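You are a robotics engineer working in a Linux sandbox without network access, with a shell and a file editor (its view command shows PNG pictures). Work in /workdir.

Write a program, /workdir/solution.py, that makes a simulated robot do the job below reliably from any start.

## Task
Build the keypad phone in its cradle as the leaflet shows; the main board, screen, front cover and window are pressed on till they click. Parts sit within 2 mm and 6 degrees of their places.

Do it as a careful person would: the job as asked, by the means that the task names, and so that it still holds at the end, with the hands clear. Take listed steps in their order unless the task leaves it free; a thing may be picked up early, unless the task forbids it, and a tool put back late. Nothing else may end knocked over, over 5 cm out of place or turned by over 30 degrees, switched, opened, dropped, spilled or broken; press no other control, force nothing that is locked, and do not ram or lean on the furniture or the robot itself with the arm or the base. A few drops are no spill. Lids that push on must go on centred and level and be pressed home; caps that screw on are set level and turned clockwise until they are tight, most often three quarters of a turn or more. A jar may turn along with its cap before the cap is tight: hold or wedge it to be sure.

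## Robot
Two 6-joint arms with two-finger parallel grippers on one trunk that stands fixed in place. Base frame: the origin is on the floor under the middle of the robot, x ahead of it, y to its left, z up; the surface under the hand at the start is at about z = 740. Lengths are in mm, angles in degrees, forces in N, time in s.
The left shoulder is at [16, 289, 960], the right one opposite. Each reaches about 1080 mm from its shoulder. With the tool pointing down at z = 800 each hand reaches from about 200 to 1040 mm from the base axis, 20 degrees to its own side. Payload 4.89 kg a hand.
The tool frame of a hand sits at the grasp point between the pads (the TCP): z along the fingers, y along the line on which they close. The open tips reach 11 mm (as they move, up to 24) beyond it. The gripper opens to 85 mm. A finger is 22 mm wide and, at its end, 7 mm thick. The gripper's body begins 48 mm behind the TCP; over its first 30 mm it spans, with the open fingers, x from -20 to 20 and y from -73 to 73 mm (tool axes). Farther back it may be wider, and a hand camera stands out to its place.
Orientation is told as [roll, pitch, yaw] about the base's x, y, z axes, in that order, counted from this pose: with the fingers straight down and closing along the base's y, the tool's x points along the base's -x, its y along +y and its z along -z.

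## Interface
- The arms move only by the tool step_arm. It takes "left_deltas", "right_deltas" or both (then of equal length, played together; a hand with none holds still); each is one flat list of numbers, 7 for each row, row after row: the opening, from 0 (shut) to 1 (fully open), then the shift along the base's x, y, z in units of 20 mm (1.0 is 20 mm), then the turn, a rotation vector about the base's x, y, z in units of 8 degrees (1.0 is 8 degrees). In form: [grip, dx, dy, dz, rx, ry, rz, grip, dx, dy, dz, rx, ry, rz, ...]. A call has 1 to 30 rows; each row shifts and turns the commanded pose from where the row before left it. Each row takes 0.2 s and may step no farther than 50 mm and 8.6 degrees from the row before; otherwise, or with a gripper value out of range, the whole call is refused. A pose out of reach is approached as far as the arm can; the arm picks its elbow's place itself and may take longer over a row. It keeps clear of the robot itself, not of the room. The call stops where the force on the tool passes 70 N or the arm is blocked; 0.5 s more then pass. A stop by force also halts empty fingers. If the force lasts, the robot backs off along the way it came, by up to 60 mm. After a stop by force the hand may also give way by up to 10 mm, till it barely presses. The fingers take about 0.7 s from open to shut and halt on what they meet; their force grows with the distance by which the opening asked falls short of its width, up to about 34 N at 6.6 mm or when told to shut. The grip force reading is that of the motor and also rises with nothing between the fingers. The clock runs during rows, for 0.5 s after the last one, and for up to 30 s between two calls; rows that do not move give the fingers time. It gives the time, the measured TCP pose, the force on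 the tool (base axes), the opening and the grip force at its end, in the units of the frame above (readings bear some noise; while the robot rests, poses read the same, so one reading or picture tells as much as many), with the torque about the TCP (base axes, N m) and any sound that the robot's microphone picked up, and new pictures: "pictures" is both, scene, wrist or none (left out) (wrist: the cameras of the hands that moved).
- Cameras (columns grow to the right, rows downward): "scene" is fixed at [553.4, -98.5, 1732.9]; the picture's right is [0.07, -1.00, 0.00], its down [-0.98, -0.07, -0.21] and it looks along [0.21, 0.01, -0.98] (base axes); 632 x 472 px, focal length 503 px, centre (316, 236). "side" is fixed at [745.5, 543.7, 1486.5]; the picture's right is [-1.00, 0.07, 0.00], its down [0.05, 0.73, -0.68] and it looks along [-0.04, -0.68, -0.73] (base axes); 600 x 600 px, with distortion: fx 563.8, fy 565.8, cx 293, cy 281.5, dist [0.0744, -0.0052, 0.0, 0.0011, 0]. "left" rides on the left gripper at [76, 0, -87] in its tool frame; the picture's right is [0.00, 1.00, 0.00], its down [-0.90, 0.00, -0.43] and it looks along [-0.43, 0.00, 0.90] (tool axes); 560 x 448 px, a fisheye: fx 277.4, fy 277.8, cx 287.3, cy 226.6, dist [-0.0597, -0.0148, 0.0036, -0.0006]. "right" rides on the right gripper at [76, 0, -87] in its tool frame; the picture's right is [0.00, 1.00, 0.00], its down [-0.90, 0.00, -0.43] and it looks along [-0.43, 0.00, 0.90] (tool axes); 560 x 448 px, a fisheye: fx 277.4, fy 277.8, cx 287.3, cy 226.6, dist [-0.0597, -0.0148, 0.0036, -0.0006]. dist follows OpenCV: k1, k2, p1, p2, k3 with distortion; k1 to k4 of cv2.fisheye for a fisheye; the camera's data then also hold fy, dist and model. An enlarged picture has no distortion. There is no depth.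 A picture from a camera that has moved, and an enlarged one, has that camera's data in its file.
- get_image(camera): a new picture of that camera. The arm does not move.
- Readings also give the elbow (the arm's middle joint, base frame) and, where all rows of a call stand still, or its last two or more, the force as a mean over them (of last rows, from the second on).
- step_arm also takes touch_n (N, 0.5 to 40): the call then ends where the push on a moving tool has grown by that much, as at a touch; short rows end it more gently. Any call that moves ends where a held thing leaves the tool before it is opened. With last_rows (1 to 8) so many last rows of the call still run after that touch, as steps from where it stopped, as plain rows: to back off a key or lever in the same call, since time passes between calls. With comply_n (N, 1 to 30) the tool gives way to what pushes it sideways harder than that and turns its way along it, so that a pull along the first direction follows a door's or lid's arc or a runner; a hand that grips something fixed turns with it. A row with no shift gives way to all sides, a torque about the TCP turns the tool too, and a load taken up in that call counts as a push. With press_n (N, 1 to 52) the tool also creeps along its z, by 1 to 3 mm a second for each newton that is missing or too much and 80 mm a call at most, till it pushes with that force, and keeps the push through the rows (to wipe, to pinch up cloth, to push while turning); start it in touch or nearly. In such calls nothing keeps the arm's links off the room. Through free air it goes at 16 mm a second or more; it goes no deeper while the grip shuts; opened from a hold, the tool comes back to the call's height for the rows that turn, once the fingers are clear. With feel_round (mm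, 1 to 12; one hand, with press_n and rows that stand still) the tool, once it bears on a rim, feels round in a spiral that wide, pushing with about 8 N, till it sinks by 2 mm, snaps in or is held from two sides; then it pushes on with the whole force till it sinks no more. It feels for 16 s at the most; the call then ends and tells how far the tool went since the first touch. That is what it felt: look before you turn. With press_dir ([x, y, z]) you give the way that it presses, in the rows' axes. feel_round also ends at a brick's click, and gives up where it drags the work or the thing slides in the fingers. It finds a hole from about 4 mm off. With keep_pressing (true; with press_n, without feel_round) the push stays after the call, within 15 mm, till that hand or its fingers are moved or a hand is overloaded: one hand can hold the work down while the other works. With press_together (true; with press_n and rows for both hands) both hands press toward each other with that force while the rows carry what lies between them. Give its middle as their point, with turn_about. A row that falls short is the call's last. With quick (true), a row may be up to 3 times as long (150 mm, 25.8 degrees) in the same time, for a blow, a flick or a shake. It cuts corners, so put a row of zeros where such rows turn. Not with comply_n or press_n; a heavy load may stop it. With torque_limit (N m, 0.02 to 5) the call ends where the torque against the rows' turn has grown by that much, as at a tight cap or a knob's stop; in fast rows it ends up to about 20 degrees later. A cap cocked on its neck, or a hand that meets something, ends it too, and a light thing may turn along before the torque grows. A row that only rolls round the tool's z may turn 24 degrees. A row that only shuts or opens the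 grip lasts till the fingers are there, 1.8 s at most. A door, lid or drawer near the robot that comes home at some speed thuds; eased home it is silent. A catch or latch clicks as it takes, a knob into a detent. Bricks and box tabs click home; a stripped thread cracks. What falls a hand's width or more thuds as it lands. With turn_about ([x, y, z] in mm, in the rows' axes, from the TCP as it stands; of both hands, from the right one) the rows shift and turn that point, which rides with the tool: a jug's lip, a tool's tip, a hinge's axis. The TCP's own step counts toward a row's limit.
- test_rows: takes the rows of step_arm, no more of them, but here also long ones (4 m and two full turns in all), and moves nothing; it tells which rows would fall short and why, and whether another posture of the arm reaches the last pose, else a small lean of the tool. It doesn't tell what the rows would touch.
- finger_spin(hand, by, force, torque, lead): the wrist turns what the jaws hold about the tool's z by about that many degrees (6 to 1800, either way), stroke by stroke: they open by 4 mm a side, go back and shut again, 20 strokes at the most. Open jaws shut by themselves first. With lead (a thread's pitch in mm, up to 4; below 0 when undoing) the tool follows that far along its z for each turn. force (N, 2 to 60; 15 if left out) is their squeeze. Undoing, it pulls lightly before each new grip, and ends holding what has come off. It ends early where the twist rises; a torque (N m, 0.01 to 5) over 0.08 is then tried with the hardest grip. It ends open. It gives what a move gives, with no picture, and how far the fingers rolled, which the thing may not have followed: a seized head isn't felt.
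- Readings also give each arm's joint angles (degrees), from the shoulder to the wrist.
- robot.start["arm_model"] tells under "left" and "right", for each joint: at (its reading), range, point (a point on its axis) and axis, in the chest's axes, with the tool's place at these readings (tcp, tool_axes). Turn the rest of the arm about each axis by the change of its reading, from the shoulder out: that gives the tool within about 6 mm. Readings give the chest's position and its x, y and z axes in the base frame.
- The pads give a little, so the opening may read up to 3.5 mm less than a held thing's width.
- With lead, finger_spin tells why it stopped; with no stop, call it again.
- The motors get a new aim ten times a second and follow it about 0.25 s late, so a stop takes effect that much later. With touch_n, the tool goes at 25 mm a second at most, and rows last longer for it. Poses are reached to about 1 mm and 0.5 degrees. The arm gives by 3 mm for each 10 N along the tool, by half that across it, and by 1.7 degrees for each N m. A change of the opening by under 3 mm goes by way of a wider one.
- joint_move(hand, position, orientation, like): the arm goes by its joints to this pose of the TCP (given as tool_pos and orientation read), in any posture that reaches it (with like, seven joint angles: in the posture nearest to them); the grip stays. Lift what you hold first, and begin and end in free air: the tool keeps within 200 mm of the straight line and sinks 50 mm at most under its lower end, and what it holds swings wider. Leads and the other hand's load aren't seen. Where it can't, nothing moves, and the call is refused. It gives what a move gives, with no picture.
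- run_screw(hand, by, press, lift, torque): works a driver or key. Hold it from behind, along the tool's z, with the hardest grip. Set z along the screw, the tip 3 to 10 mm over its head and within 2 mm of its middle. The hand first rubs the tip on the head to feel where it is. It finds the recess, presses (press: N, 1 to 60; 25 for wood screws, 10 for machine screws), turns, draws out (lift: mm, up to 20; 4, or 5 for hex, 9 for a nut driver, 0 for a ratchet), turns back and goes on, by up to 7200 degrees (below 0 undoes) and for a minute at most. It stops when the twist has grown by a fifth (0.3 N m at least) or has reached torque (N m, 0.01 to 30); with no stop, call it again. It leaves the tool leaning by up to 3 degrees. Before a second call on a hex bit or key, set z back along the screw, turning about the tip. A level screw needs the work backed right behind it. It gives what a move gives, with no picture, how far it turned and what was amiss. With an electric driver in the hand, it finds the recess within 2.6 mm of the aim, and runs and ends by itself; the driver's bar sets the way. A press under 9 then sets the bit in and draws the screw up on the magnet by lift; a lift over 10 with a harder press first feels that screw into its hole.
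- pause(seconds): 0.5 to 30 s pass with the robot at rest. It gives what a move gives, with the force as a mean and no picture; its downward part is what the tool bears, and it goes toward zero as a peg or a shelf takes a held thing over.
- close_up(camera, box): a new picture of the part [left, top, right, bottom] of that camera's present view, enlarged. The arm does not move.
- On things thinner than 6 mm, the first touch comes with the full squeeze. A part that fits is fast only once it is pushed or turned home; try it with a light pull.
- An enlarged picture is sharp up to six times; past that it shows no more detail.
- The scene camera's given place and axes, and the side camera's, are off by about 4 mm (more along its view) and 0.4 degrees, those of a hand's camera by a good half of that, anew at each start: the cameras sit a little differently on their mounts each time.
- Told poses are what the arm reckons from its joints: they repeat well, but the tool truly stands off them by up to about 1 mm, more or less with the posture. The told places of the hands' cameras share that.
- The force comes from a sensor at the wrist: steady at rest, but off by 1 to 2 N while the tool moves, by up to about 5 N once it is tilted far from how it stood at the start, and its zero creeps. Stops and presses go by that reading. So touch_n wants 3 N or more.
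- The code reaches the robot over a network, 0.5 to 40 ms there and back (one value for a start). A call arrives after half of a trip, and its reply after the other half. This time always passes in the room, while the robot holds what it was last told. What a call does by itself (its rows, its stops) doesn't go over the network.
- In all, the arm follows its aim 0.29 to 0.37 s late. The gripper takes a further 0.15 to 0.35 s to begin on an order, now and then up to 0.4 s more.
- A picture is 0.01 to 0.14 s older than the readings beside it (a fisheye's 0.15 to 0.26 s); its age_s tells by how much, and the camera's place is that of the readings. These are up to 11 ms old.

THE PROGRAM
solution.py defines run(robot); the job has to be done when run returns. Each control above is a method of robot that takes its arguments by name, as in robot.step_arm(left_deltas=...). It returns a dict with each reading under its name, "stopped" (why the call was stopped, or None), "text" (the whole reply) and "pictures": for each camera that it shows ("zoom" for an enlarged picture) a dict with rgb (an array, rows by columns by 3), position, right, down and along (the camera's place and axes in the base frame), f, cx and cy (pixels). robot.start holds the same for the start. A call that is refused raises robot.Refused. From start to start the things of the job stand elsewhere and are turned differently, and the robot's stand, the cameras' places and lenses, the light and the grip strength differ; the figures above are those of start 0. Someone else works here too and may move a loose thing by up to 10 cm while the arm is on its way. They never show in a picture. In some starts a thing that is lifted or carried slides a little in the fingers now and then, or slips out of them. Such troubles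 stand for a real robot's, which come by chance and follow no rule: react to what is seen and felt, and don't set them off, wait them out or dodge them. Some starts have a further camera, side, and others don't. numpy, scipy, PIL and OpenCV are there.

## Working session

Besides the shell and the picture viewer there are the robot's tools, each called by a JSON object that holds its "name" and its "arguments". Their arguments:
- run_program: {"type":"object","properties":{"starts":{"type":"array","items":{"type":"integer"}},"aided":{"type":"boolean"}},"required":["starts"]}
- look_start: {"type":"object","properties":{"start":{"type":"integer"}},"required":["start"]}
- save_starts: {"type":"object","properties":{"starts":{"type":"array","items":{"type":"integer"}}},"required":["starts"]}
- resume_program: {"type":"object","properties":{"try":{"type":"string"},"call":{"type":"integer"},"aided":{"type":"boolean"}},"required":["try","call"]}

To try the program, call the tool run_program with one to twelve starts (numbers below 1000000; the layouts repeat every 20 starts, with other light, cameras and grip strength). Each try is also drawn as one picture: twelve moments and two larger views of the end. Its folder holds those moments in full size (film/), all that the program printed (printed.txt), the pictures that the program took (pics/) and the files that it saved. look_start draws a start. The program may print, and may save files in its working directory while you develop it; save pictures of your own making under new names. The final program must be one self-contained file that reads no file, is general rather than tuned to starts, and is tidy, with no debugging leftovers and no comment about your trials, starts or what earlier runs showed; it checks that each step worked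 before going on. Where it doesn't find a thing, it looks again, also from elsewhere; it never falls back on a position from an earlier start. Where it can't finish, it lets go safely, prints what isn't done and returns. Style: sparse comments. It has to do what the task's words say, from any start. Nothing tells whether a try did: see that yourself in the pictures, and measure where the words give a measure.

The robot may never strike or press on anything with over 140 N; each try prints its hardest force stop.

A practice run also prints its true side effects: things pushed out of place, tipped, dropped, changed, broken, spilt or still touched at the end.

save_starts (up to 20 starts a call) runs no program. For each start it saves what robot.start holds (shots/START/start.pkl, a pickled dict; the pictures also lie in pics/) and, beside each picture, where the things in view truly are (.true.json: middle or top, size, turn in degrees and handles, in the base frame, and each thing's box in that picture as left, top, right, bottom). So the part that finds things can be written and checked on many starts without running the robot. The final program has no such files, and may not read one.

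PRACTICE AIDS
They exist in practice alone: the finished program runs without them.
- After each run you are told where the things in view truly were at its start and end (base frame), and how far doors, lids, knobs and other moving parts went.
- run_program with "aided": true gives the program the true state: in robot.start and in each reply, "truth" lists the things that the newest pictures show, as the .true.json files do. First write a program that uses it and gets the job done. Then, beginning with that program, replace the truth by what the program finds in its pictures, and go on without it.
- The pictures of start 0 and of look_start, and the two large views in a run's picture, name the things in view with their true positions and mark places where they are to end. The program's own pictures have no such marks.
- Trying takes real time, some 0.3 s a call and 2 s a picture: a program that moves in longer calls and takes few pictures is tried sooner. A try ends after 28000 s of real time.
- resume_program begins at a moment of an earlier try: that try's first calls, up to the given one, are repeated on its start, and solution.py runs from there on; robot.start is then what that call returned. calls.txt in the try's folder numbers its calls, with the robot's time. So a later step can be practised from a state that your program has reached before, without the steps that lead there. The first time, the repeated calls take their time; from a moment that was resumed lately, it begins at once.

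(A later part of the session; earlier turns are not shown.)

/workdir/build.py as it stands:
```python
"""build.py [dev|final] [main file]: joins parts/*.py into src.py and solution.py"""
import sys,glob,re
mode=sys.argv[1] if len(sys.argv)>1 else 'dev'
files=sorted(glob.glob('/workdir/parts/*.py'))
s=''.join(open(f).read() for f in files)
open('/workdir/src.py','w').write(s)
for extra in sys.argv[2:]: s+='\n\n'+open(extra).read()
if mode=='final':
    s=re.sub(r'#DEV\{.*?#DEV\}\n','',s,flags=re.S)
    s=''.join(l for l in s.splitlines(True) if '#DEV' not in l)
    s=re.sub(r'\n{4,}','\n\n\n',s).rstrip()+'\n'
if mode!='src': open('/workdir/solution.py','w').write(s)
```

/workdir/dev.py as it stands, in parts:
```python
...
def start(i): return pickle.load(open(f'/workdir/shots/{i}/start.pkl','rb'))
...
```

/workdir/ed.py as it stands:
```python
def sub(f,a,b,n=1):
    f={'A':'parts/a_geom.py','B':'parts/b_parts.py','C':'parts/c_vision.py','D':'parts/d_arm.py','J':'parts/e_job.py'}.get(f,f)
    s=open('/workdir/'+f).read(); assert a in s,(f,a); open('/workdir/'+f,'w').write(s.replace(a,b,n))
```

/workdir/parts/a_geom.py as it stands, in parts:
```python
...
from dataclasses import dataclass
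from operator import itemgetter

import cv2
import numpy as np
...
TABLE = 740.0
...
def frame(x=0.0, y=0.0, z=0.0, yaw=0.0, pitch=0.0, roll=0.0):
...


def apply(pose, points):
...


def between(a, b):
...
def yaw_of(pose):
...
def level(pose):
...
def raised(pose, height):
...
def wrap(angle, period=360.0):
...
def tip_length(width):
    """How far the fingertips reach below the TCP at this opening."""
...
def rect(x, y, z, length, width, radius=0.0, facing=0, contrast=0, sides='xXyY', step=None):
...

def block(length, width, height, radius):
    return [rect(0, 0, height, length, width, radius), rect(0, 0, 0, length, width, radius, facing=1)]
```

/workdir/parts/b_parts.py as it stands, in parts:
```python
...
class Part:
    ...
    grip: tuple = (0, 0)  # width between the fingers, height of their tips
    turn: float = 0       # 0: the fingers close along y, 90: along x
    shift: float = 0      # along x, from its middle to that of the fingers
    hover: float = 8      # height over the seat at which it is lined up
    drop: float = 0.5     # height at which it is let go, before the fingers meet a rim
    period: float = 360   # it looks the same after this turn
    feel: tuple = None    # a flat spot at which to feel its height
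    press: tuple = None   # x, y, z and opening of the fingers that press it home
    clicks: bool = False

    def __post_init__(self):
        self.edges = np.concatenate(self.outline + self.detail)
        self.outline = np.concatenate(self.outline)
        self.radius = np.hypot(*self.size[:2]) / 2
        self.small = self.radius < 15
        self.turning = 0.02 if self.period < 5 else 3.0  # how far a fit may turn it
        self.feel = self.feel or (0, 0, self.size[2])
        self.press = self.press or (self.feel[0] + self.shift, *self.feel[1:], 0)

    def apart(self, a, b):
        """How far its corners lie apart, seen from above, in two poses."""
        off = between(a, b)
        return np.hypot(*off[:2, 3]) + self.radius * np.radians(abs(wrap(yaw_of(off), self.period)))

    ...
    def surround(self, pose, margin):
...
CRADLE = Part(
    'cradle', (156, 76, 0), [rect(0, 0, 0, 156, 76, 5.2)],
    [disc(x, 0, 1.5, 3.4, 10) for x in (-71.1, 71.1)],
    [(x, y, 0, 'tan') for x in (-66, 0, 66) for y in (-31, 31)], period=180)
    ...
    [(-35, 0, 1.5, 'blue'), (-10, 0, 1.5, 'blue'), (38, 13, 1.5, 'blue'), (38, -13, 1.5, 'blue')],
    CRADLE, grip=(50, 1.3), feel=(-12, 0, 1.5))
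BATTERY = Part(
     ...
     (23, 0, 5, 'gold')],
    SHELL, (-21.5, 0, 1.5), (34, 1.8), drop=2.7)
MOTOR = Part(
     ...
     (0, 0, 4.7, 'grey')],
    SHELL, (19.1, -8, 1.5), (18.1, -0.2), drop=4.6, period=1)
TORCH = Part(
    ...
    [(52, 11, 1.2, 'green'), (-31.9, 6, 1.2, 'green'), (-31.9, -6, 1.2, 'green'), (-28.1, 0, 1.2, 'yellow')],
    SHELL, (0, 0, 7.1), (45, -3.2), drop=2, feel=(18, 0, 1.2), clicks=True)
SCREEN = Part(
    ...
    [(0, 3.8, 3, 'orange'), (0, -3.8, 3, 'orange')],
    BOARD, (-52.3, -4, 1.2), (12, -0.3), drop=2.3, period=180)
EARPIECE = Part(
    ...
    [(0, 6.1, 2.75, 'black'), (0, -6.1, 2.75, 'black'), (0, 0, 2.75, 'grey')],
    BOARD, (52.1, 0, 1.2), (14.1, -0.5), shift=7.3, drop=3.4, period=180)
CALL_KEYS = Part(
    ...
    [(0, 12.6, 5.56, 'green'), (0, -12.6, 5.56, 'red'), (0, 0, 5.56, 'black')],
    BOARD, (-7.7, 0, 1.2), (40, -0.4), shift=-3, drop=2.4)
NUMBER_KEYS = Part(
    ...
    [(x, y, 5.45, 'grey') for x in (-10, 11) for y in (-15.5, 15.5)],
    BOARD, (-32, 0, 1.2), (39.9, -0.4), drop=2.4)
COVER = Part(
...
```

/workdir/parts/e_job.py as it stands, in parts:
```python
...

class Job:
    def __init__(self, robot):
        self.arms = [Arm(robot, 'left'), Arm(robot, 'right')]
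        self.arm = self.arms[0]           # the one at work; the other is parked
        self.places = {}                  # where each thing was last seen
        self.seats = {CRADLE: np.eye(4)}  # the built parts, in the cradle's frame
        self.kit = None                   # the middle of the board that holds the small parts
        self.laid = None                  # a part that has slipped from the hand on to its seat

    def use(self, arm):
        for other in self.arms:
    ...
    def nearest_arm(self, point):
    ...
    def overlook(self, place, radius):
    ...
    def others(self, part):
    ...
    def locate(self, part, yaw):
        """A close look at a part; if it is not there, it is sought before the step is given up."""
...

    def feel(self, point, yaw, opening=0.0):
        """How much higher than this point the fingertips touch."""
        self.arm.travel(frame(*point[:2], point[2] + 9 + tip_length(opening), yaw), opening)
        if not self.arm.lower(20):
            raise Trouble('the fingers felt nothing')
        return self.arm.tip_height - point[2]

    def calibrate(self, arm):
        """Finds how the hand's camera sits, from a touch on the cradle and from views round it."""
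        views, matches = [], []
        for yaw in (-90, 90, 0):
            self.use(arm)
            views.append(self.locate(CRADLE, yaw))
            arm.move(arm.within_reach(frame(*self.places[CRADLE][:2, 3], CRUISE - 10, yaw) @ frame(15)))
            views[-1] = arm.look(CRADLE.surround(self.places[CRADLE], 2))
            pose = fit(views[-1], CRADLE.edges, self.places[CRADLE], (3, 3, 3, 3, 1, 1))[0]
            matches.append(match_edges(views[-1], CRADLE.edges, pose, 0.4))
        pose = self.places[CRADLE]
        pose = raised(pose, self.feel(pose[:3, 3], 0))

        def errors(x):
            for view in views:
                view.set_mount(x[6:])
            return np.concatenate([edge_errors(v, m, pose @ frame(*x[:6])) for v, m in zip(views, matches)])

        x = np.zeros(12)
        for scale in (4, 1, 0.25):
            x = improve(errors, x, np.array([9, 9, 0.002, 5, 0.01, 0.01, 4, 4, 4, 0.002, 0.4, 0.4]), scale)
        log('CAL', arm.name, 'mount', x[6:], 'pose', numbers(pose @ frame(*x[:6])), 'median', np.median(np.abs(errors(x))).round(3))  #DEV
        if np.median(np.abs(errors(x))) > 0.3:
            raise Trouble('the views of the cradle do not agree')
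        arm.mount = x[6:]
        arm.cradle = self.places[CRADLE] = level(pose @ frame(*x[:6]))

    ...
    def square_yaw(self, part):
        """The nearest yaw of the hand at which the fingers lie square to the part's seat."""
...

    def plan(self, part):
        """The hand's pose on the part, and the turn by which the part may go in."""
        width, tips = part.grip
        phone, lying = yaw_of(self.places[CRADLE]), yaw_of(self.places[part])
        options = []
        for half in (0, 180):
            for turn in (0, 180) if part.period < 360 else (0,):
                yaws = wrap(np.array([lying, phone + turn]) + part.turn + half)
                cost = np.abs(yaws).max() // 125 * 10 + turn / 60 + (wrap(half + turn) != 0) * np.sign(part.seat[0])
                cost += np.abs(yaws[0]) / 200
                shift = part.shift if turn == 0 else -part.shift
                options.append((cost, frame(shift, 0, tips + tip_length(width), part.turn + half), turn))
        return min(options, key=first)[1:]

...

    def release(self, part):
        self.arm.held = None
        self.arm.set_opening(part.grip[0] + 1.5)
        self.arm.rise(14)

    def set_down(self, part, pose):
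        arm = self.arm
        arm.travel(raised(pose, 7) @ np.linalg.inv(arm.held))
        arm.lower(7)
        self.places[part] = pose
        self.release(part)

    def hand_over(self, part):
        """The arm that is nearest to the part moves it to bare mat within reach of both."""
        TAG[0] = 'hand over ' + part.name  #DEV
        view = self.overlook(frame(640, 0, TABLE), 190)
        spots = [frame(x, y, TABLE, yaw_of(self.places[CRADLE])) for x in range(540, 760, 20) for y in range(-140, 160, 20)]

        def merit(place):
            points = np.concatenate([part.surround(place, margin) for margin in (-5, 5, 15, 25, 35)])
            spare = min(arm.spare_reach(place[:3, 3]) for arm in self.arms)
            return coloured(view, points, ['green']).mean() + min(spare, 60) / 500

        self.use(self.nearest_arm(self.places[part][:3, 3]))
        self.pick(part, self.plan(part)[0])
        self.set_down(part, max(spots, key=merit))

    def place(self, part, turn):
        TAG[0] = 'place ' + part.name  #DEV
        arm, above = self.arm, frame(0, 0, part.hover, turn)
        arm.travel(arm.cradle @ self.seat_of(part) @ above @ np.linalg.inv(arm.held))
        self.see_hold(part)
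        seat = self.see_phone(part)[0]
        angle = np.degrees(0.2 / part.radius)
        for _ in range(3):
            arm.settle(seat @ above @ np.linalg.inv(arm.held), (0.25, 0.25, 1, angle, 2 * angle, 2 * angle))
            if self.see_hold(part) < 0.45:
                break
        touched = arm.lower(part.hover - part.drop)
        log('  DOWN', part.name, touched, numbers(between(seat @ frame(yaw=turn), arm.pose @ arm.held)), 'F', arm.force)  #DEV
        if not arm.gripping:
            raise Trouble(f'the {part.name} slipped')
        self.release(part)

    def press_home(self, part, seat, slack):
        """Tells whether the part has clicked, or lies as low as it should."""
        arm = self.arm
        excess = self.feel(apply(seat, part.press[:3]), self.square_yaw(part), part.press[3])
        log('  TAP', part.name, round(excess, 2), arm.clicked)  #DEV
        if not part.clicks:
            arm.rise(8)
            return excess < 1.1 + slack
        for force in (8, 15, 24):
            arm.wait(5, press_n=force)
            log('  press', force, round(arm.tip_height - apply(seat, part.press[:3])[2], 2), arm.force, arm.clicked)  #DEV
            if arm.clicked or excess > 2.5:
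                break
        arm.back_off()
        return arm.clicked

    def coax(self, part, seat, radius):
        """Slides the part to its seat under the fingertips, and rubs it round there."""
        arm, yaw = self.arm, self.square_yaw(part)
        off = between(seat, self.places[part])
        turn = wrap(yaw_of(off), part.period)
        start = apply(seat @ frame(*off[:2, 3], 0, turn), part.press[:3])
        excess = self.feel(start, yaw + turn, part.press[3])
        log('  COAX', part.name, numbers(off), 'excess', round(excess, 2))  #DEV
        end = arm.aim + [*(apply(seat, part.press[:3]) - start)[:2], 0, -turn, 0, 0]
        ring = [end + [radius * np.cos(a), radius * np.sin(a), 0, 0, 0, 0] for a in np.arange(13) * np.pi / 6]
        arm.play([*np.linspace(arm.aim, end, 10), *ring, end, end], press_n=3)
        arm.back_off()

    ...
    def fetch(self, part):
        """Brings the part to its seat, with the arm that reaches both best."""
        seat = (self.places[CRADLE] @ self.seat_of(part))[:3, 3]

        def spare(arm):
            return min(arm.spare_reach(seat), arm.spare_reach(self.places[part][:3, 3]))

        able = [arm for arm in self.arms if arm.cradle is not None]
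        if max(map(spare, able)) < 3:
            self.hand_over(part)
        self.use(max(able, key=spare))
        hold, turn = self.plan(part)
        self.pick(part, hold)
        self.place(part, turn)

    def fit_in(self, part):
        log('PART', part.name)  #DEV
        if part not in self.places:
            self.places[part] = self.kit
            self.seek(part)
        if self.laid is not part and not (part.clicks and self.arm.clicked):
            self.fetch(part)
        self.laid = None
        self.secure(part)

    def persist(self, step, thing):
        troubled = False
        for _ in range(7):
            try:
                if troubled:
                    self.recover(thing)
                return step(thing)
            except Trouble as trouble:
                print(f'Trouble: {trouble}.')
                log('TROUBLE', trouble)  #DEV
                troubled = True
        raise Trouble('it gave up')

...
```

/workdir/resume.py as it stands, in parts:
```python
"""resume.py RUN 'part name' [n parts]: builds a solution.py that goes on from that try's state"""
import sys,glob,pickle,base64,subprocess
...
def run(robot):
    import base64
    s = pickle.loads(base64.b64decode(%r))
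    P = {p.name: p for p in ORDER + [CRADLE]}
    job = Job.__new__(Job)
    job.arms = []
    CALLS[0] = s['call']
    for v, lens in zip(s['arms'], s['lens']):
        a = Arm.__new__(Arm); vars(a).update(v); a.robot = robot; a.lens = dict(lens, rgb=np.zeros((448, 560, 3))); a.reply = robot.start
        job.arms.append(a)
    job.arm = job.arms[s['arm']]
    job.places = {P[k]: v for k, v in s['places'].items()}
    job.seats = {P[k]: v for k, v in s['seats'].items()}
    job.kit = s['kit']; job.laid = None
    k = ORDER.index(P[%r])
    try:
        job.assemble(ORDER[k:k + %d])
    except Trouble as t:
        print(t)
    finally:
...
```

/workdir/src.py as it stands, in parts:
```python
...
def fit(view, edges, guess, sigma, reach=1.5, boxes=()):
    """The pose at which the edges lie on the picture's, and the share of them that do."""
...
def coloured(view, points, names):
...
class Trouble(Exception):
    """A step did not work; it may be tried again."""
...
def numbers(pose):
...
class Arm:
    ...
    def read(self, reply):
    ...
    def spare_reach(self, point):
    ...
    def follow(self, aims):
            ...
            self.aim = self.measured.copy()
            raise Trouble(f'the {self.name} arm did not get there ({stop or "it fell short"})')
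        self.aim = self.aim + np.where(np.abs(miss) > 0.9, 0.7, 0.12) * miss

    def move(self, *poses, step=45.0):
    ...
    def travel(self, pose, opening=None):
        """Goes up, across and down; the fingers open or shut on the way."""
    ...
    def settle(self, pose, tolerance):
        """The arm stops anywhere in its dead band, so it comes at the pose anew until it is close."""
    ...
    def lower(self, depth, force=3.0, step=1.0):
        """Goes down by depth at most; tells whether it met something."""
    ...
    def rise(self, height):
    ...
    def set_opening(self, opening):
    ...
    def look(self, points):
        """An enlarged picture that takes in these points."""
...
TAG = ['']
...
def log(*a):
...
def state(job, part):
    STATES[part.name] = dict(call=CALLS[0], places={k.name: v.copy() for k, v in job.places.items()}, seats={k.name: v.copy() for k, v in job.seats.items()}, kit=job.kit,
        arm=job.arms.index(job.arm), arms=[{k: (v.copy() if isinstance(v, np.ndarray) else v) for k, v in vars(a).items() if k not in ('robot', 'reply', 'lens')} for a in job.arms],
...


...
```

```bash
cd /workdir && cat > stats.py <<'E'
"""stats.py RUN...: TAP / INSPECT statistics per part"""
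import sys,glob,re,numpy as np,collections
T=collections.defaultdict(list);I=collections.defaultdict(list);H=collections.defaultdict(list)
for r in sys.argv[1:]:
  for d in sorted(glob.glob('/workdir/runs/%s*'%r)):
    part=None;last=None
    for l in open(d+'/log.txt'):
        if l.startswith('PART'): part=l[5:].strip()
        m=re.match(r'  INSPECT (\D+) ([\d.]+) ([\d.]+) \[(.*)\]',l)
        if m: last=[float(m[2]),float(m[3])]+[float(v) for v in m[4].split()]
        m=re.match(r'  TAP (\D+) (-?[\d.]+)',l)
        if m: T[m[1]].append(float(m[2])); I[m[1]].append(last)
        m=re.match(r'  in hand ([\d.]+) \[(.*)\]',l)
        if m: H[part].append([float(m[1])]+[float(v) for v in m[2].split()])
np.set_printoptions(precision=2,suppress=True,linewidth=200)
for k in T:
    t=np.array(T[k]);i=np.array(I[k]);h=np.array(H[k])
    print(f'{k[:9]:9} n{len(t):2} tap {np.median(t):5.2f} [{t.min():5.2f} {t.max():4.2f}] share {i[:,0].min():.2f} like {i[:,1].min():.2f} xyw',np.median(i[:,2:],0),'sd',i[:,2:].std(0),f'hand {h[:,0].min():.2f} {np.median(h[:,0]):.2f}')
E
python3 stats.py 025; grep -c COAX runs/025*/log.txt; grep -h COAX runs/025*/log.txt; grep -h -e '  press' runs/025*/log.txt | cut -c1-50 | awk '{print $2,$NF}' | sort | uniq -c
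```

```text
back shel n 4 tap  0.15 [ 0.00 0.30] share 0.91 like 0.92 xyw [-0.2   0.18 -0.04] sd [0.16 0.2  0.05] hand 0.73 0.92
battery   n 4 tap  0.45 [ 0.20 0.50] share 1.00 like 0.99 xyw [-0.44 -0.01 -0.1 ] sd [0.18 0.14 0.1 ] hand 0.82 0.82
vibration n 3 tap  0.34 [ 0.24 0.64] share 1.00 like 0.51 xyw [-0.13 -0.11 -0.26] sd [0.07 0.05 0.26] hand 0.77 0.83
loudspeak n 3 tap  0.40 [ 0.40 0.80] share 0.87 like 0.59 xyw [-0.31  0.24  0.  ] sd [0.2 0.2 0. ] hand 0.84 0.90
torch lam n 3 tap  0.50 [ 0.40 0.60] share 1.00 like 0.93 xyw [-0.13 -0.15 -0.43] sd [0.54 0.09 0.27] hand 0.61 0.83
camera    n 4 tap  0.25 [ 0.10 2.60] share 0.77 like 0.73 xyw [ 0.43 -0.24  0.14] sd [0.57 0.07 0.93] hand 0.79 0.90
main boar n 3 tap  0.30 [ 0.10 0.60] share 0.64 like 0.46 xyw [-0.37 -0.08 -0.02] sd [0.16 0.1  0.16] hand 0.88 0.94
screen    n 3 tap  0.70 [ 0.60 0.90] share 0.97 like 0.96 xyw [ 0.15 -0.02 -0.28] sd [0.28 0.16 0.07] hand 0.82 0.88
microphon n 3 tap  0.50 [ 0.40 0.70] share 0.90 like 0.91 xyw [-0.17  0.11  0.15] sd [0.02 0.11 0.09] hand 0.73 0.85
earpiece  n 3 tap  0.95 [ 0.65 0.95] share 0.62 like 0.38 xyw [ 0.46  0.26 -2.28] sd [0.2 0.4 0.9] hand 0.77 0.80
call keyp n 3 tap  0.84 [ 0.74 0.85] share 0.88 like 0.84 xyw [0.56 0.09 0.14] sd [0.08 0.15 0.38] hand 0.84 0.90
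number ke n 3 tap  0.85 [ 0.75 0.85] share 0.84 like 0.85 xyw [ 0.19 -0.03 -0.1 ] sd [0.33 0.25 0.38] hand 0.91 0.97
front cov n 3 tap  0.82 [ 0.08 1.61] share 0.91 like 0.90 xyw [-0.03 -0.21 -0.07] sd [0.22 0.25 0.02] hand 0.60 0.62
window    n 3 tap  0.40 [ 0.30 0.40] share 0.60 like 0.64 xyw [ 0.03 -0.71  0.26] sd [0.15 0.07 0.12] hand 0.98 1.00
runs/025_start19/log.txt:1
runs/025_start20/log.txt:0
runs/025_start21/log.txt:0
runs/025_start22/log.txt:1
  COAX torch lamp [ 0.   -1.81 -0.25  7.06  0.   -0.  ] excess 3.4
  COAX camera [ 0.9  -0.29 -0.32  0.06  0.   -0.  ] excess 2.5
     12 8 True
```

```bash
cd /workdir && grep -n -A16 'seek vibration motor 0.63' runs/025_start21/log.txt | cut -c1-175 | tail -15; grep -B8 -A3 'missed the battery' runs/025_start21/log.txt | grep -e ' n=3 ' -e picture | cut -c1-170; echo; awk '/PART vibration/{c++} c>=1' runs/025_start19/log.txt | grep -v -e '^      #' -e 'phone:' | sed -n 6,24p | cut -c1-120; cat show.py
```

```text
240-      #170 r t=337.5 n=14 at [762.6 -82.  805.9 -76.7  -0.1  -0.1] err [-0.1  0.3 -0.1  0.1 -0.1 -0.1] F [ 0.  -0.4  0.6] o=0.0 w=0.0 g=21.4   
241-    [picture 45 locate vibration motor box [245, 128, 325, 208] f 1801.5]
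242-  locate vibration motor 0.53 [750.93 -45.13 759.68 -76.91  -0.     0.  ] moved [ 1.12 -3.02  4.26 -0.09]
243-      #172 r t=339.3 n=5 at [750.5 -45.2 797.2 -76.7  -0.1  -0.1] err [-0.4 -0.1 -0.2  0.2 -0.1 -0.1] F [ 0.4 -0.1 -0.2] o=0.0 w=0.0 g=21.7   
244-      #173 r t=342.5 n=22 at [750.8 -45.1 788.1 -76.7  -0.1  -0.1] err [-0.   0.  10.7  0.2 -0.1 -0.1] F [-0.1 -0.4  1.3] o=0.0 w=0.0 g=19.6 {'touch_n': 3.0} stopped in ro
245-      #174 r t=343.9 n=4 at [750.5 -45.2 795.5 -76.7  -0.1  -0.1] err [-0.3 -0.1 -0.6  0.2 -0.1 -0.1] F [ 0.1  0.1 -0.4] o=0.0 w=0.0 g=22.0   
246-  felt -0.32 pose [750.94 -45.21 759.36 -76.95  -0.     0.  ] 1.0
247-      #175 r t=345.4 n=4 at [750.7 -45.3 793.1 -76.7  -0.1  -0.1] err [-0.2 -0.  -0.7  0.3 -0.1 -0.1] F [ 0.6 -0.3  0.2] o=16.0 w=16.0 g=0.1   
248-      #176 r t=347.2 n=6 at [750.6 -45.1 785.1 -76.7  -0.1  -0.1] err [-0.3  0.2  0.1  0.2 -0.1 -0.1] F [ 0.  -0.1  0.3] o=16.0 w=16.0 g=0.0 {'touch_n': 3.0}  
249-    [picture 46 locate vibration motor box [246, 225, 326, 305] f 1863.3]
250-  open fingers 1.0 [  0.5    0.36 -25.75  -0.18   0.1    0.1 ] 
251-      #178 r t=353.4 n=3 at [751.3 -45.  787.2 -76.7  -0.1   0. ] err [ 0.4  0.3  2.2  0.2 -0.1  0. ] F [0.4 0.  3.5] o=3.5 w=4.4 g=3.5   
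252-TROUBLE the fingers missed the vibration motor
253-      #179 r t=354.5 n=5 at [750.9 -45.2 791.9 -76.7  -0.1  -0.2] err [ -0.4  -0.2 -11.4   0.    0.   -0.2] F [0.2 0.2 0.2] o=3.5 w=4.0 g=0.1  stopped in row 4 (right hand
254-PART vibration motor
    [picture 32 locate battery box [232, 204, 337, 318] f 1293.3]
      #110 r t=227.1 n=3 at [741.2 -54.1 787.7  91.   -8.5  -5.2] err [-0.  -0.6  1.5 -0.1 -0.4 -0.2] F [-1.1  0.3  3.2] o=30.5 w=29.2 g=1.8   
    [picture 34 locate battery box [230, 203, 335, 317] f 1293.3]
      #120 r t=243.6 n=3 at [740.6 -52.6 786.6  89.3  -5.6  -9. ] err [ 0.4  0.1  0.6  0.1 -0.3 -0. ] F [0.9 0.6 1.3] o=30.5 w=31.6 g=0.9   

  felt -0.55 pose [800.12 309.97 751.16 -97.18  -0.    -0.  ] 0.98
    [picture 28 locate vibration motor box [248, 222, 328, 302] f 1866.5]
  open fingers 0.92 [  0.44  -0.25 -25.64  -0.1   -0.     0.  ] 
TROUBLE the left arm did not get there (stopped in row 13 (left hand): the held thing left the tool; the commanded pose 
    [picture 29 seek vibration motor box [185, 116, 391, 307] f 661.6]
  seek vibration motor 0.79 [855.94  97.17 761.25 -66.1   -0.     0.  ]
PART vibration motor
    [picture 30 locate vibration motor box [248, 131, 328, 211] f 1816.6]
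  locate vibration motor 0.92 [857.48  98.02 759.33 -68.31  -0.     0.  ] moved [-0.16  1.75 -1.92 -2.21]
  felt -1.07 pose [857.61  97.79 758.26 -68.05  -0.     0.  ] 0.95
    [picture 31 locate vibration motor box [248, 223, 328, 303] f 1866.5]
  open fingers 0.69 [  0.14  -0.69 -25.65  -4.46   0.01   0.1 ] 
    [picture 32 place vibration motor box [248, 222, 328, 302] f 1866.5]
  in hand 0.77 [ 0.15 -0.4   0.   -0.03 -0.01  0.02] w 7.3 5.4
    [picture 33 place vibration motor box [174, 52, 351, 334] f 438.4]
    [picture 34 place vibration motor box [247, 223, 327, 303] f 1866.5]
  in hand 0.81 [-0.13 -0.04 -0.   -0.03 -0.02  0.02] w 7.3 5.9
  DOWN vibration motor False [-0.06 -0.2   2.94  0.15 -0.12  0.02] F [-0.8  0.2  0.2]
    [picture 35 inspect vibration motor box [187, 0, 343, 270] f 385.1]
"""show.py run i j k ...: montage of kept pictures"""
from off import *
import glob
S=shots(glob.glob(f'runs/{sys.argv[1]}*')[0][5:]); I=[int(a) for a in sys.argv[2:]]
mont([S[i]['rgb'][:,:,::-1] for i in I],min(3,len(I)) if len(I)<7 else 4,'v/a.png',.9 if len(I)<7 else .7,[f"{i} {S[i]['tag']}" for i in I])
```

```bash
cd /workdir && python3 show.py 025_start21 31 32 45 46 50 52 && cp v/a.png v/b.png
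```

```text
(no output)
```

View /workdir/v/b.png

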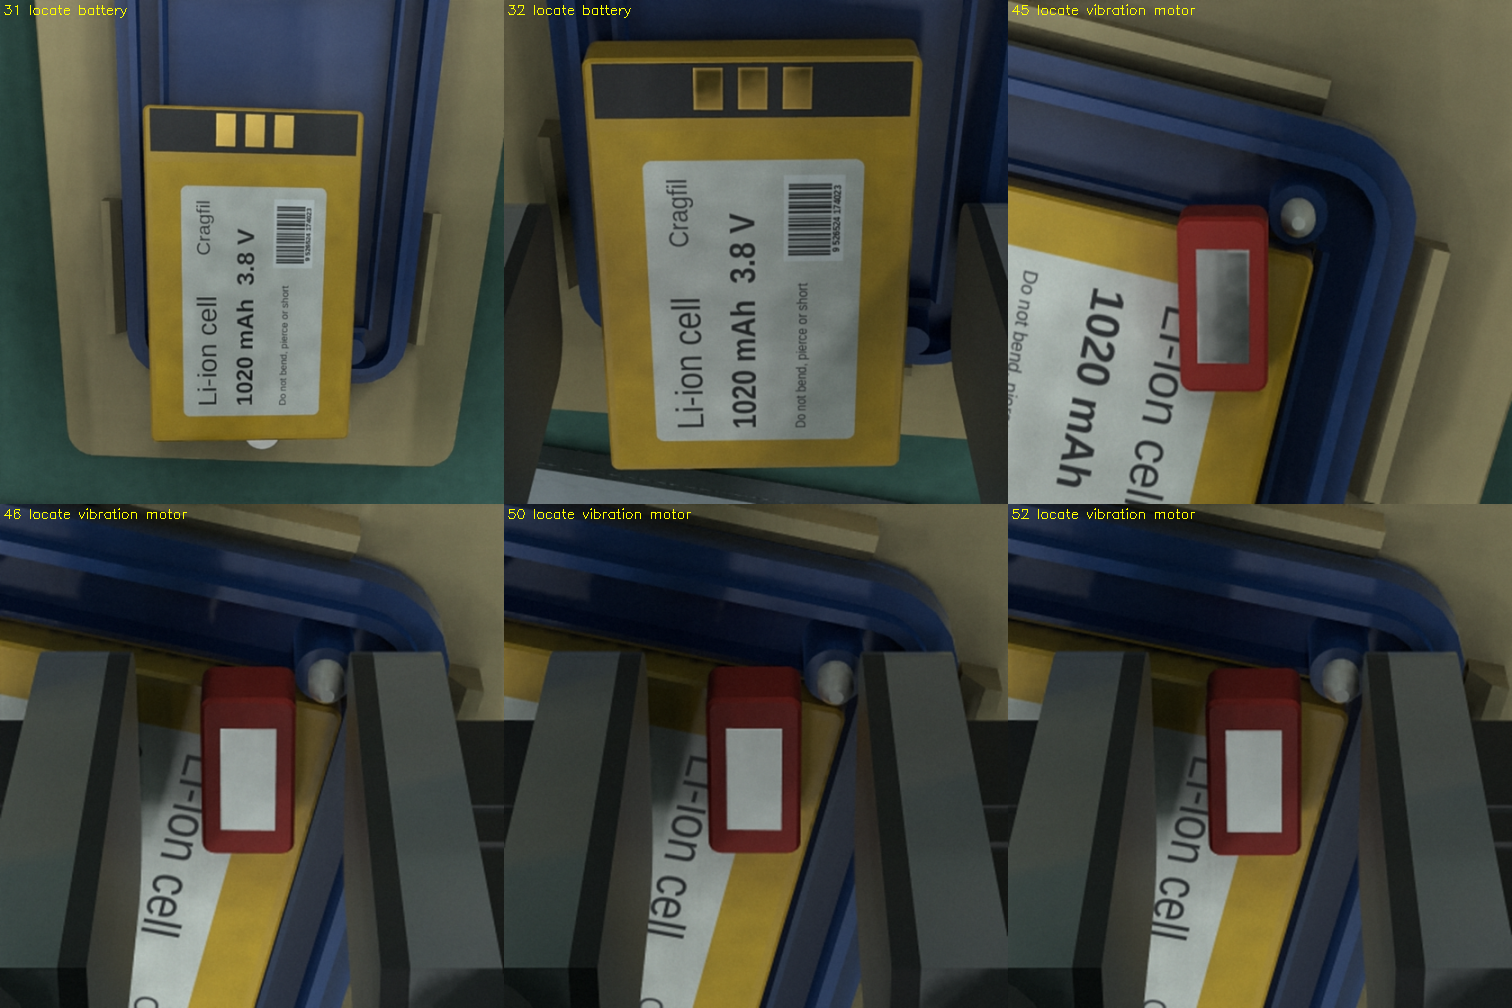

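```bash
cd /workdir
awk '/PART main board/{c++} c>=1' runs/025_start19/log.txt | grep -v -e '^      #' -e 'phone:' -e picture | sed -n 5,14p | cut -c1-120; awk '/PART screen/{c++} c>=1' runs/025_start19/log.txt | grep -v -e '^      #' -e 'phone:' -e picture | sed -n 1,12p | cut -c1-120; awk '/PART vibration/{c++} c>=1' runs/025_start19/log.txt | grep -v -e '^      #' -e 'phone:' -e picture | sed -n 14,40p | grep -A12 'PART torch' | cut -c1-120;  cat x_grip3.py mkx.py | head -70
```

```text
TROUBLE the left arm did not get there (stopped in row 9 (left hand): the held thing left the tool; the commanded pose i
  seek main board 0.89 [772.53 205.54 743.41 -94.36   0.    -0.  ]
PART main board
  locate main board 0.78 [772.08 206.3  743.55 -94.21   0.     0.  ] moved [-0.73 -0.52  0.14  0.15]
  felt -1.43 pose [772.22 206.84 742.12 -93.77   0.    -0.  ] 0.65
  open fingers 0.35 [   0.77   -0.2   -18.68 -179.6     0.      0.1 ] 
  in hand 0.94 [-1.65 -0.09 -0.01  0.02 -1.64 -0.23] w 45.1 6.6
  in hand 0.88 [-0.02 -0.08 -0.   -0.08 -1.75 -0.34] w 45.1 6.1
  DOWN main board False [-0.13 -0.14  2.23 -0.09 -0.15  0.14] F [-0.5 -0.1  0.5]
  INSPECT main board 0.73 0.81 [-0.63 -0.08  0.29]
PART screen
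  locate screen 0.95 [ 867.03  -88.81  750.85 -117.55   -0.      0.  ] moved [ 2.37  2.25  3.21 -0.33]
  felt 0.17 pose [ 867.05  -88.76  751.02 -117.56    0.      0.  ] 0.93
  open fingers 0.94 [  0.    -0.98 -22.78  -0.14  -0.    -0.2 ] 
  locate screen 0.99 [660.25 119.96 738.94 -90.35  -0.     0.  ] moved [ 0.04  0.25 -1.06 -0.24]
  felt 1.18 pose [660.26 120.07 740.12 -90.25   0.    -0.  ] 0.68
  open fingers 0.9 [ -0.04  -0.01 -22.78   0.04   0.1    0.  ] 
  in hand 0.98 [-0.29 -0.09 -0.   -0.12  0.56  0.34] w 36.1 6.8
  in hand 0.96 [ 0.04  0.05 -0.   -0.06  0.49  0.38] w 36.1 6.8
  DOWN screen False [-0.25  0.2   2.1  -0.2   0.39  0.18] F [-0.5 -0.3  0.3]
  INSPECT screen 0.97 0.96 [-0.35 -0.02 -0.28]
  HEARD snap 312
PART torch lamp
  seek torch lamp 0.9 [757.96 354.4  746.6  -97.36   0.     0.  ]
  locate torch lamp 0.91 [756.9  353.6  746.16 -97.08   0.     0.  ] moved [ 0.93 -0.95 -0.43  0.28]
  felt 5.15 pose [755.71 353.9  751.32 -97.06   0.     0.  ] 0.98
  open fingers 0.63 [ -0.15  -0.68 -25.88 -87.16  -0.09  -0.1 ] 
  in hand 0.61 [ 0.35 -0.33  0.   -0.   -0.    0.02] w 6.8 8.7
  in hand 0.62 [ 1.23  0.02  0.   -0.01  0.01  0.02] w 5.9 7.4
  in hand 0.69 [ 0.59 -0.16 -0.   -0.    0.01  0.02] w 5.9 7.7
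  in hand 0.73 [-0.22  0.04  0.   -0.01  0.    0.02] w 5.9 8.3
  DOWN torch lamp False [ 0.09 -0.24  2.71 -0.19 -0.38  0.1 ] F [-0.4 -0.3 -0.2]
  INSPECT torch lamp 0.87 0.88 [ 0.   -1.81  7.06]
  COAX torch lamp [ 0.   -1.81 -0.25  7.06  0.   -0.  ] excess 3.4
  INSPECT torch lamp 1.0 0.95 [-0.57 -0.15 -0.22]
TRUTH={'back shell': [584.0, 42.0, 740.0, -39.0], 'battery': [723.0, 245.0, 751.0, -97.0], 'loudspeaker': [669.0, 290.0, 751.0, -97.0], 'vibration motor': [664.0, 252.0, 751.0, -97.0], 'camera': [659.0, 212.0, 751.0, -97.0], 'torch lamp': [619.0, 296.0, 751.0, -97.0], 'earpiece': [614.0, 258.0, 751.0, -97.0], 'microphone': [609.0, 218.0, 751.0, -97.0], 'number keypad': [668.0, -177.0, 751.0, -106.0], 'call keypad': [719.0, -273.0, 751.0, -106.0], 'main board': [552.0, 266.0, 751.0, -97.0], 'screen': [738.0, -206.0, 751.0, -106.0], 'front cover': [579.0, -189.0, 744.0, -106.0], 'window': [649.0, -243.0, 751.0, -106.0]}
def run(robot):
    job = Job(robot)
    T = TRUTH
    for p in ORDER:
        job.places[p] = frame(*T[p.name])
    arm = job.arms[0]
    arm.mount = np.array([1.96, -1.02, -1.04, 0, -0.01, -0.26])
    job.use(arm)
    try:
        b = job.places[BATTERY]
        spot_ = apply(b, (0, 0, 0))
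        for o in (0, 7, 14, 24, 34, 45, 50, 60):
            arm.travel(frame(500, 200, 740 + 8 + tip_length(o), 0), o)
            arm.wait(3)
            arm.lower(14)
            print('mat', o, arm.width, round(arm.tip_height, 2), arm.force)
            arm.rise(8)
        for part in (BATTERY, LENS, MOTOR, MIC):
            hold, turn = job.plan(part) if 0 else (frame(part.shift, 0, 0, part.turn + 180), 0)
            width = part.grip[0]
            view = job.locate(arm, part, yaw_of(job.places[part] @ hold))
            pose = job.places[part]
            excess = job.feel(arm, pose, part.feel, yaw_of(pose @ hold))
            sight = pose[:3, 3] - view.eye
            pose = frame(*sight * excess / sight[2]) @ pose
            pose, share = fit(view, part.edges, pose, (2, 2, 0.002, 3, 0.01, 0.01))
            for depth in (3.0, 2.5, 2.0, 1.6, 1.2, 0.8):
                if depth > part.size[2] - 0.3: continue
                goal = raised(level(pose) @ hold, part.size[2] - depth + tip_length(width))
                arm.opening = width + 7
                arm.move(raised(frame(*arm.aim), 2), raised(goal, 6), step=10)
                arm.wait(2)
                arm.move(goal, step=3)
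                arm.settle(goal, (2, 2, 0.12, 2, 2, 2))
                out = []
                for sq in (-3, 0.5, 4):
                    arm.set_opening(width - sq)
                    out.append((sq, arm.width, arm.reply['left_grasp_force'], round(arm.measured[2] - goal[2, 3], 2), arm.force[2]))
                print(part.name, depth, *out)
                if depth in (3.0, 1.6): arm.look(around(pose[:3, 3], part.radius + 8))
                arm.set_opening(width + 7)
                arm.rise(8)
    except Trouble as t:
        print(t)
    dump()
import sys
from off import *
T={p.name:[round(float(v),1) for v in six(P)[:4]] for p,P in tposes(int(sys.argv[2])).items()}
open('/workdir/x_tmp.py','w').write('TRUTH='+repr(T)+'\n'+open(sys.argv[1]).read())
```

```bash
cd /workdir && python3 - <<'E'
from ed import sub
sub('B',"SHELL, (-21.5, 0, 1.5)","SHELL, (-21.7, 0, 1.5)")
sub('B',"SHELL, (19.1, -8, 1.5), (18.1","SHELL, (19, -8, 1.5), (18.1")
sub('B',"SHELL, (0, 0, 7.1)","SHELL, (0, 0, 7.3)")
sub('B',"(-52.3, -4, 1.2)","(-52.4, -4, 1.2)")
sub('B',"BOARD, (52.1, 0, 1.2)","BOARD, (52.3, 0, 1.2)")
sub('B',"(-7.7, 0, 1.2)","(-7.3, 0, 1.2)")
sub('B',"(-32, 0, 1.2)","(-31.85, 0, 1.2)")
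sub('A',"""def block(""","""def slab(x, y, z, length, width):
    \"\"\"Points all over a level rectangle.\"\"\"
    xs, ys = (np.linspace(-side / 2, side / 2, int(side / 2) + 2) for side in (length, width))
    return np.array([(x + u, y + v, z) for u in xs for v in ys])


def block(""")
sub('B',"""    clicks: bool = False
""","""    clicks: bool = False
    relief: list = None   # points on its top, where that is not flat
""")
sub('B',"""
    def apart(self""","""        self.relief = np.concatenate(self.relief or [slab(0, 0, self.size[2], *self.size[:2])])

    def apart(self""")
sub('B',"""    CRADLE, grip=(50, 1.3), feel=(-12, 0, 1.5))""","""    CRADLE, grip=(50, 1.3), feel=(-12, 0, 1.5),
    relief=[slab(0, 0, 3, 124, 56), slab(0, 0, 4, 118, 50), rect(0, 0, 5.7, 113, 45, 5.5, step=1.5)[:, :3],
            *[slab(51.8 * i, 15 * j, 11 if i != j else 7.1, 3, 3) for i in (-1, 1) for j in (-1, 1)]])""")
sub('D',"""            raise Trouble(f'the {self.name} arm did not get there ({stop or "it fell short"})')
""","""            raise Trouble((stop or f'the {self.name} arm fell short').split(';')[0])
""")
s=open('parts/e_job.py').read()
a=s.index("    def feel(self"); b=s.index("    def calibrate(")
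s=s[:a]+'''    def feel(self, tips, opening=0.0):
        """How much higher than this pose the fingertips touch."""
        goal = tips @ frame(z=tip_length(opening))
        self.arm.travel(raised(goal, 11), opening)
        if not self.arm.lower(24):
            raise Trouble('the fingers felt nothing')
        return self.arm.measured[2] - goal[2, 3] + tip_length(opening) - tip_length(self.arm.width)

'''+s[b:]
s=s.replace("raised(pose, self.feel(pose[:3, 3], 0))","raised(pose, self.feel(frame(*pose[:3, 3])))")
s=s.replace("self.feel(apply(seat, part.press[:3]), self.square_yaw(part), part.press[3])","self.feel(frame(*apply(seat, part.press[:3]), self.square_yaw(part)), part.press[3])")
s=s.replace("self.feel(start, yaw + turn, part.press[3])","self.feel(frame(*start, yaw + turn), part.press[3])")
s=s.replace("return excess < 1.1 + slack","return excess < 1.3 + slack")
a=s.index("    def plan(self, part):"); b=s.index("    def release(")
s=s[:a]+'''    def terrain(self, part):
        """Points on all that is known to stand about the part."""
        poses = {other: self.places[CRADLE] @ seat for other, seat in self.seats.items()} | self.others(part)
        stands = [apply(home, slab(0, 0, 0, *np.subtract(other.size[:2], 3))) for other, home in self.homes.items()]
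        return np.concatenate([apply(pose, other.relief) for other, pose in poses.items()] + stands)

    def choose_grip(self, part):
        """The usual grip, unless something is in the way of the fingers or it has failed."""
        usual = Grip(part.turn, part.shift, *part.grip)
        terrain = apply(np.linalg.inv(self.places[part]), self.terrain(part))
        grips = [usual]
        for turn in (0, 45, 90, 135) if part.period < 5 else (0, 90):
            length, width = part.size[1::-1] if turn == 90 else part.size[:2]
            shifts = (0, -7.5, 7.5) if length < 100 else (0, -20, 20)
            grips += [Grip(turn, shift, width, usual.tips - 0.6) for shift in shifts if width < 70]
        options = []
        for grip in grips:
            x, y, z = apply(np.linalg.inv(grip.pose), terrain).T
            swept = (np.abs(x) < 11.8) & (np.abs(np.abs(y) - grip.width / 2 - 6) < 6.2)
            tips = max(grip.tips, z[swept].max(initial=-9) + 0.2)
            cost = max(0, tips - usual.tips) + 0.7 * (grip is not usual) + 0.02 * abs(grip.shift)
            options.append((cost + 1.5 * self.tried.count(grip[:2]), grip._replace(tips=tips)))
        grip = min(options, key=first)[1]
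        log('  grip', grip, np.array([o[0] for o in options]))  #DEV
        self.tried.append(grip[:2])
        return grip

    def plan(self, part, grip):
        """The hand's pose on the part, and the turn by which the part may go in."""
        phone, lying = yaw_of(self.places[CRADLE]), yaw_of(self.places[part])
        options = []
        for half in (0, 180):
            for turn in (0, 180) if part.period < 360 else (0,):
                yaws = wrap(np.array([lying, phone + turn]) + grip.turn + half)
                cost = np.abs(yaws).max() // 125 * 10 + turn / 60 + (wrap(half + turn) != 0) * np.sign(part.seat[0])
                options.append((cost + np.abs(yaws[0]) / 200, half, turn))
        _, half, turn = min(options)
        return grip.pose @ frame(0, 0, grip.tips + tip_length(grip.width), half), turn

    def pick(self, part, hold, width):
        arm = self.arm
        view = self.locate(part, yaw_of(self.places[part] @ hold))
        pose = self.places[part]
        excess = self.feel(pose @ frame(*part.feel, yaw_of(hold)))
        arm.rise(8)
        sight = pose[:3, 3] - view.eye
        pose = frame(*sight * excess / sight[2]) @ pose
        sigma = (2, 2, 0.002, part.turning, 0.01, 0.01)
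        pose, share = fit(view, part.edges, pose, sigma)
        log('  felt', round(excess, 2), 'pose', numbers(pose), round(share, 2))  #DEV
        self.places[part] = pose
        goal = pose @ hold
        arm.opening = width + 9
        arm.move(raised(frame(*arm.aim), 2), raised(goal, part.size[2] + 4), step=10)
        grounded = arm.lower(arm.aim[2] - goal[2, 3], step=2.0)
        if not grounded:
            arm.settle(goal, (2, 2, 0.25, 2, 2, 2))
        elif arm.measured[2] > goal[2, 3] + 3:
            raise Trouble(f'the fingers met something by the {part.name}')
        pose, share = fit(arm.look(part.surround(pose, 4)), part.edges, pose, sigma)
        held = between(arm.pose, pose)
        log('  open fingers', round(share, 2), numbers(held), 'grounded' * grounded)  #DEV
        if share < 0.2:
            raise Trouble(f'the {part.name} is not between the fingers')
        arm.set_opening(width - (5 if grounded else 3.5))
        if not arm.gripping or abs(arm.width - width) > 2:
            arm.set_opening(width + 9)
            raise Trouble(f'the fingers missed the {part.name}')
        arm.held = frame(held[0, 3], 0, held[2, 3], -yaw_of(hold))
        if part not in self.homes:
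            self.homes[part] = level(pose)
        arm.rise(12)

'''+s[b:]
s=s.replace('''        self.arm.set_opening(part.grip[0] + 1.5)
''','''        self.arm.set_opening(self.arm.width + 1.5)
''').replace("    def release(self, part):","    def release(self):").replace("self.release(part)","self.release()")
a=s.index("    def hand_over(self, part):"); b=s.index("    def place(self")
s=s[:a]+'''    def bare_spot(self, part):
        """A place on the bare mat, within reach of both arms."""
        TAG[0] = 'bare spot ' + part.name  #DEV
        view = self.overlook(frame(640, 0, TABLE), 190)
        spots = [frame(x, y, TABLE, yaw_of(self.places[CRADLE])) for x in range(540, 760, 20) for y in range(-140, 160, 20)]

        def merit(place):
            points = np.concatenate([part.surround(place, margin) for margin in (-2, 5, 15, 25, 35)])
            spare = min(arm.spare_reach(place[:3, 3]) for arm in self.arms)
            return coloured(view, points, ['green']).mean() + min(spare, 60) / 500

        return max(spots, key=merit)

    def shift(self, part, grip, goal, arm):
        """Moves a part to where it can be taken in the usual grip."""
        self.use(arm)
        hold, turn = self.plan(part, grip)
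        self.pick(part, hold, grip.width)
        self.tried = []
        self.set_down(part, goal @ frame(yaw=turn))

'''+s[b:]
a=s.index("        able = [arm for arm in self.arms if arm.cradle is not None]"); b=s.index("    def fit_in(")
s=s[:a]+'''        able = [arm for arm in self.arms if arm.cradle is not None]
        for _ in range(4):
            arm, grip = max(able, key=spare), self.choose_grip(part)
            if spare(arm) < 3:
                self.shift(part, grip, self.bare_spot(part), self.nearest_arm(self.places[part][:3, 3]))
            elif grip[:2] != (part.turn, part.shift):
                home = self.homes.get(part)
                self.shift(part, grip, self.bare_spot(part) if home is None or arm.spare_reach(home[:3, 3]) < 3 else home, arm)
            else:
                break
        self.use(arm)
        hold, turn = self.plan(part, grip)
        self.pick(part, hold, grip.width)
        self.tried = []
        self.place(part, turn)

'''+s[b:]
s=s.replace('''        self.laid = None                  #''','''        self.homes = {}                   # where each part was first picked up
        self.tried = []                   # grips that have failed on the part as it lies
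        self.laid = None                  #''')
s=s.replace("for _ in range(7):\n            try:","for _ in range(10):\n            try:")
s=s.replace('''

class Job:''','''

class Grip(NamedTuple):
    turn: float   # of the fingers on the part
    shift: float  # along the pads, from the part's middle to theirs
    width: float
    tips: float   # height of the fingertips over the part's underside

    @property
    def pose(self):
        return frame(yaw=self.turn) @ frame(self.shift)


class Job:''')
open('parts/e_job.py','w').write(s)
sub('A',"from operator import itemgetter\n","from operator import itemgetter\nfrom typing import NamedTuple\n")
sub('D',"kit=job.kit,","kit=job.kit, homes={k.name: v for k, v in job.homes.items()},")
sub('resume.py',"job.laid = None","job.laid = None; job.tried = []; job.homes = {P[k]: v for k, v in s.get('homes', {}).items()}")
E
grep -n "turn == 0\|part.shift" parts/*.py
```

```text
parts/e_job.py:210:        usual = Grip(part.turn, part.shift, *part.grip)
parts/e_job.py:395:            elif grip[:2] != (part.turn, part.shift):
```

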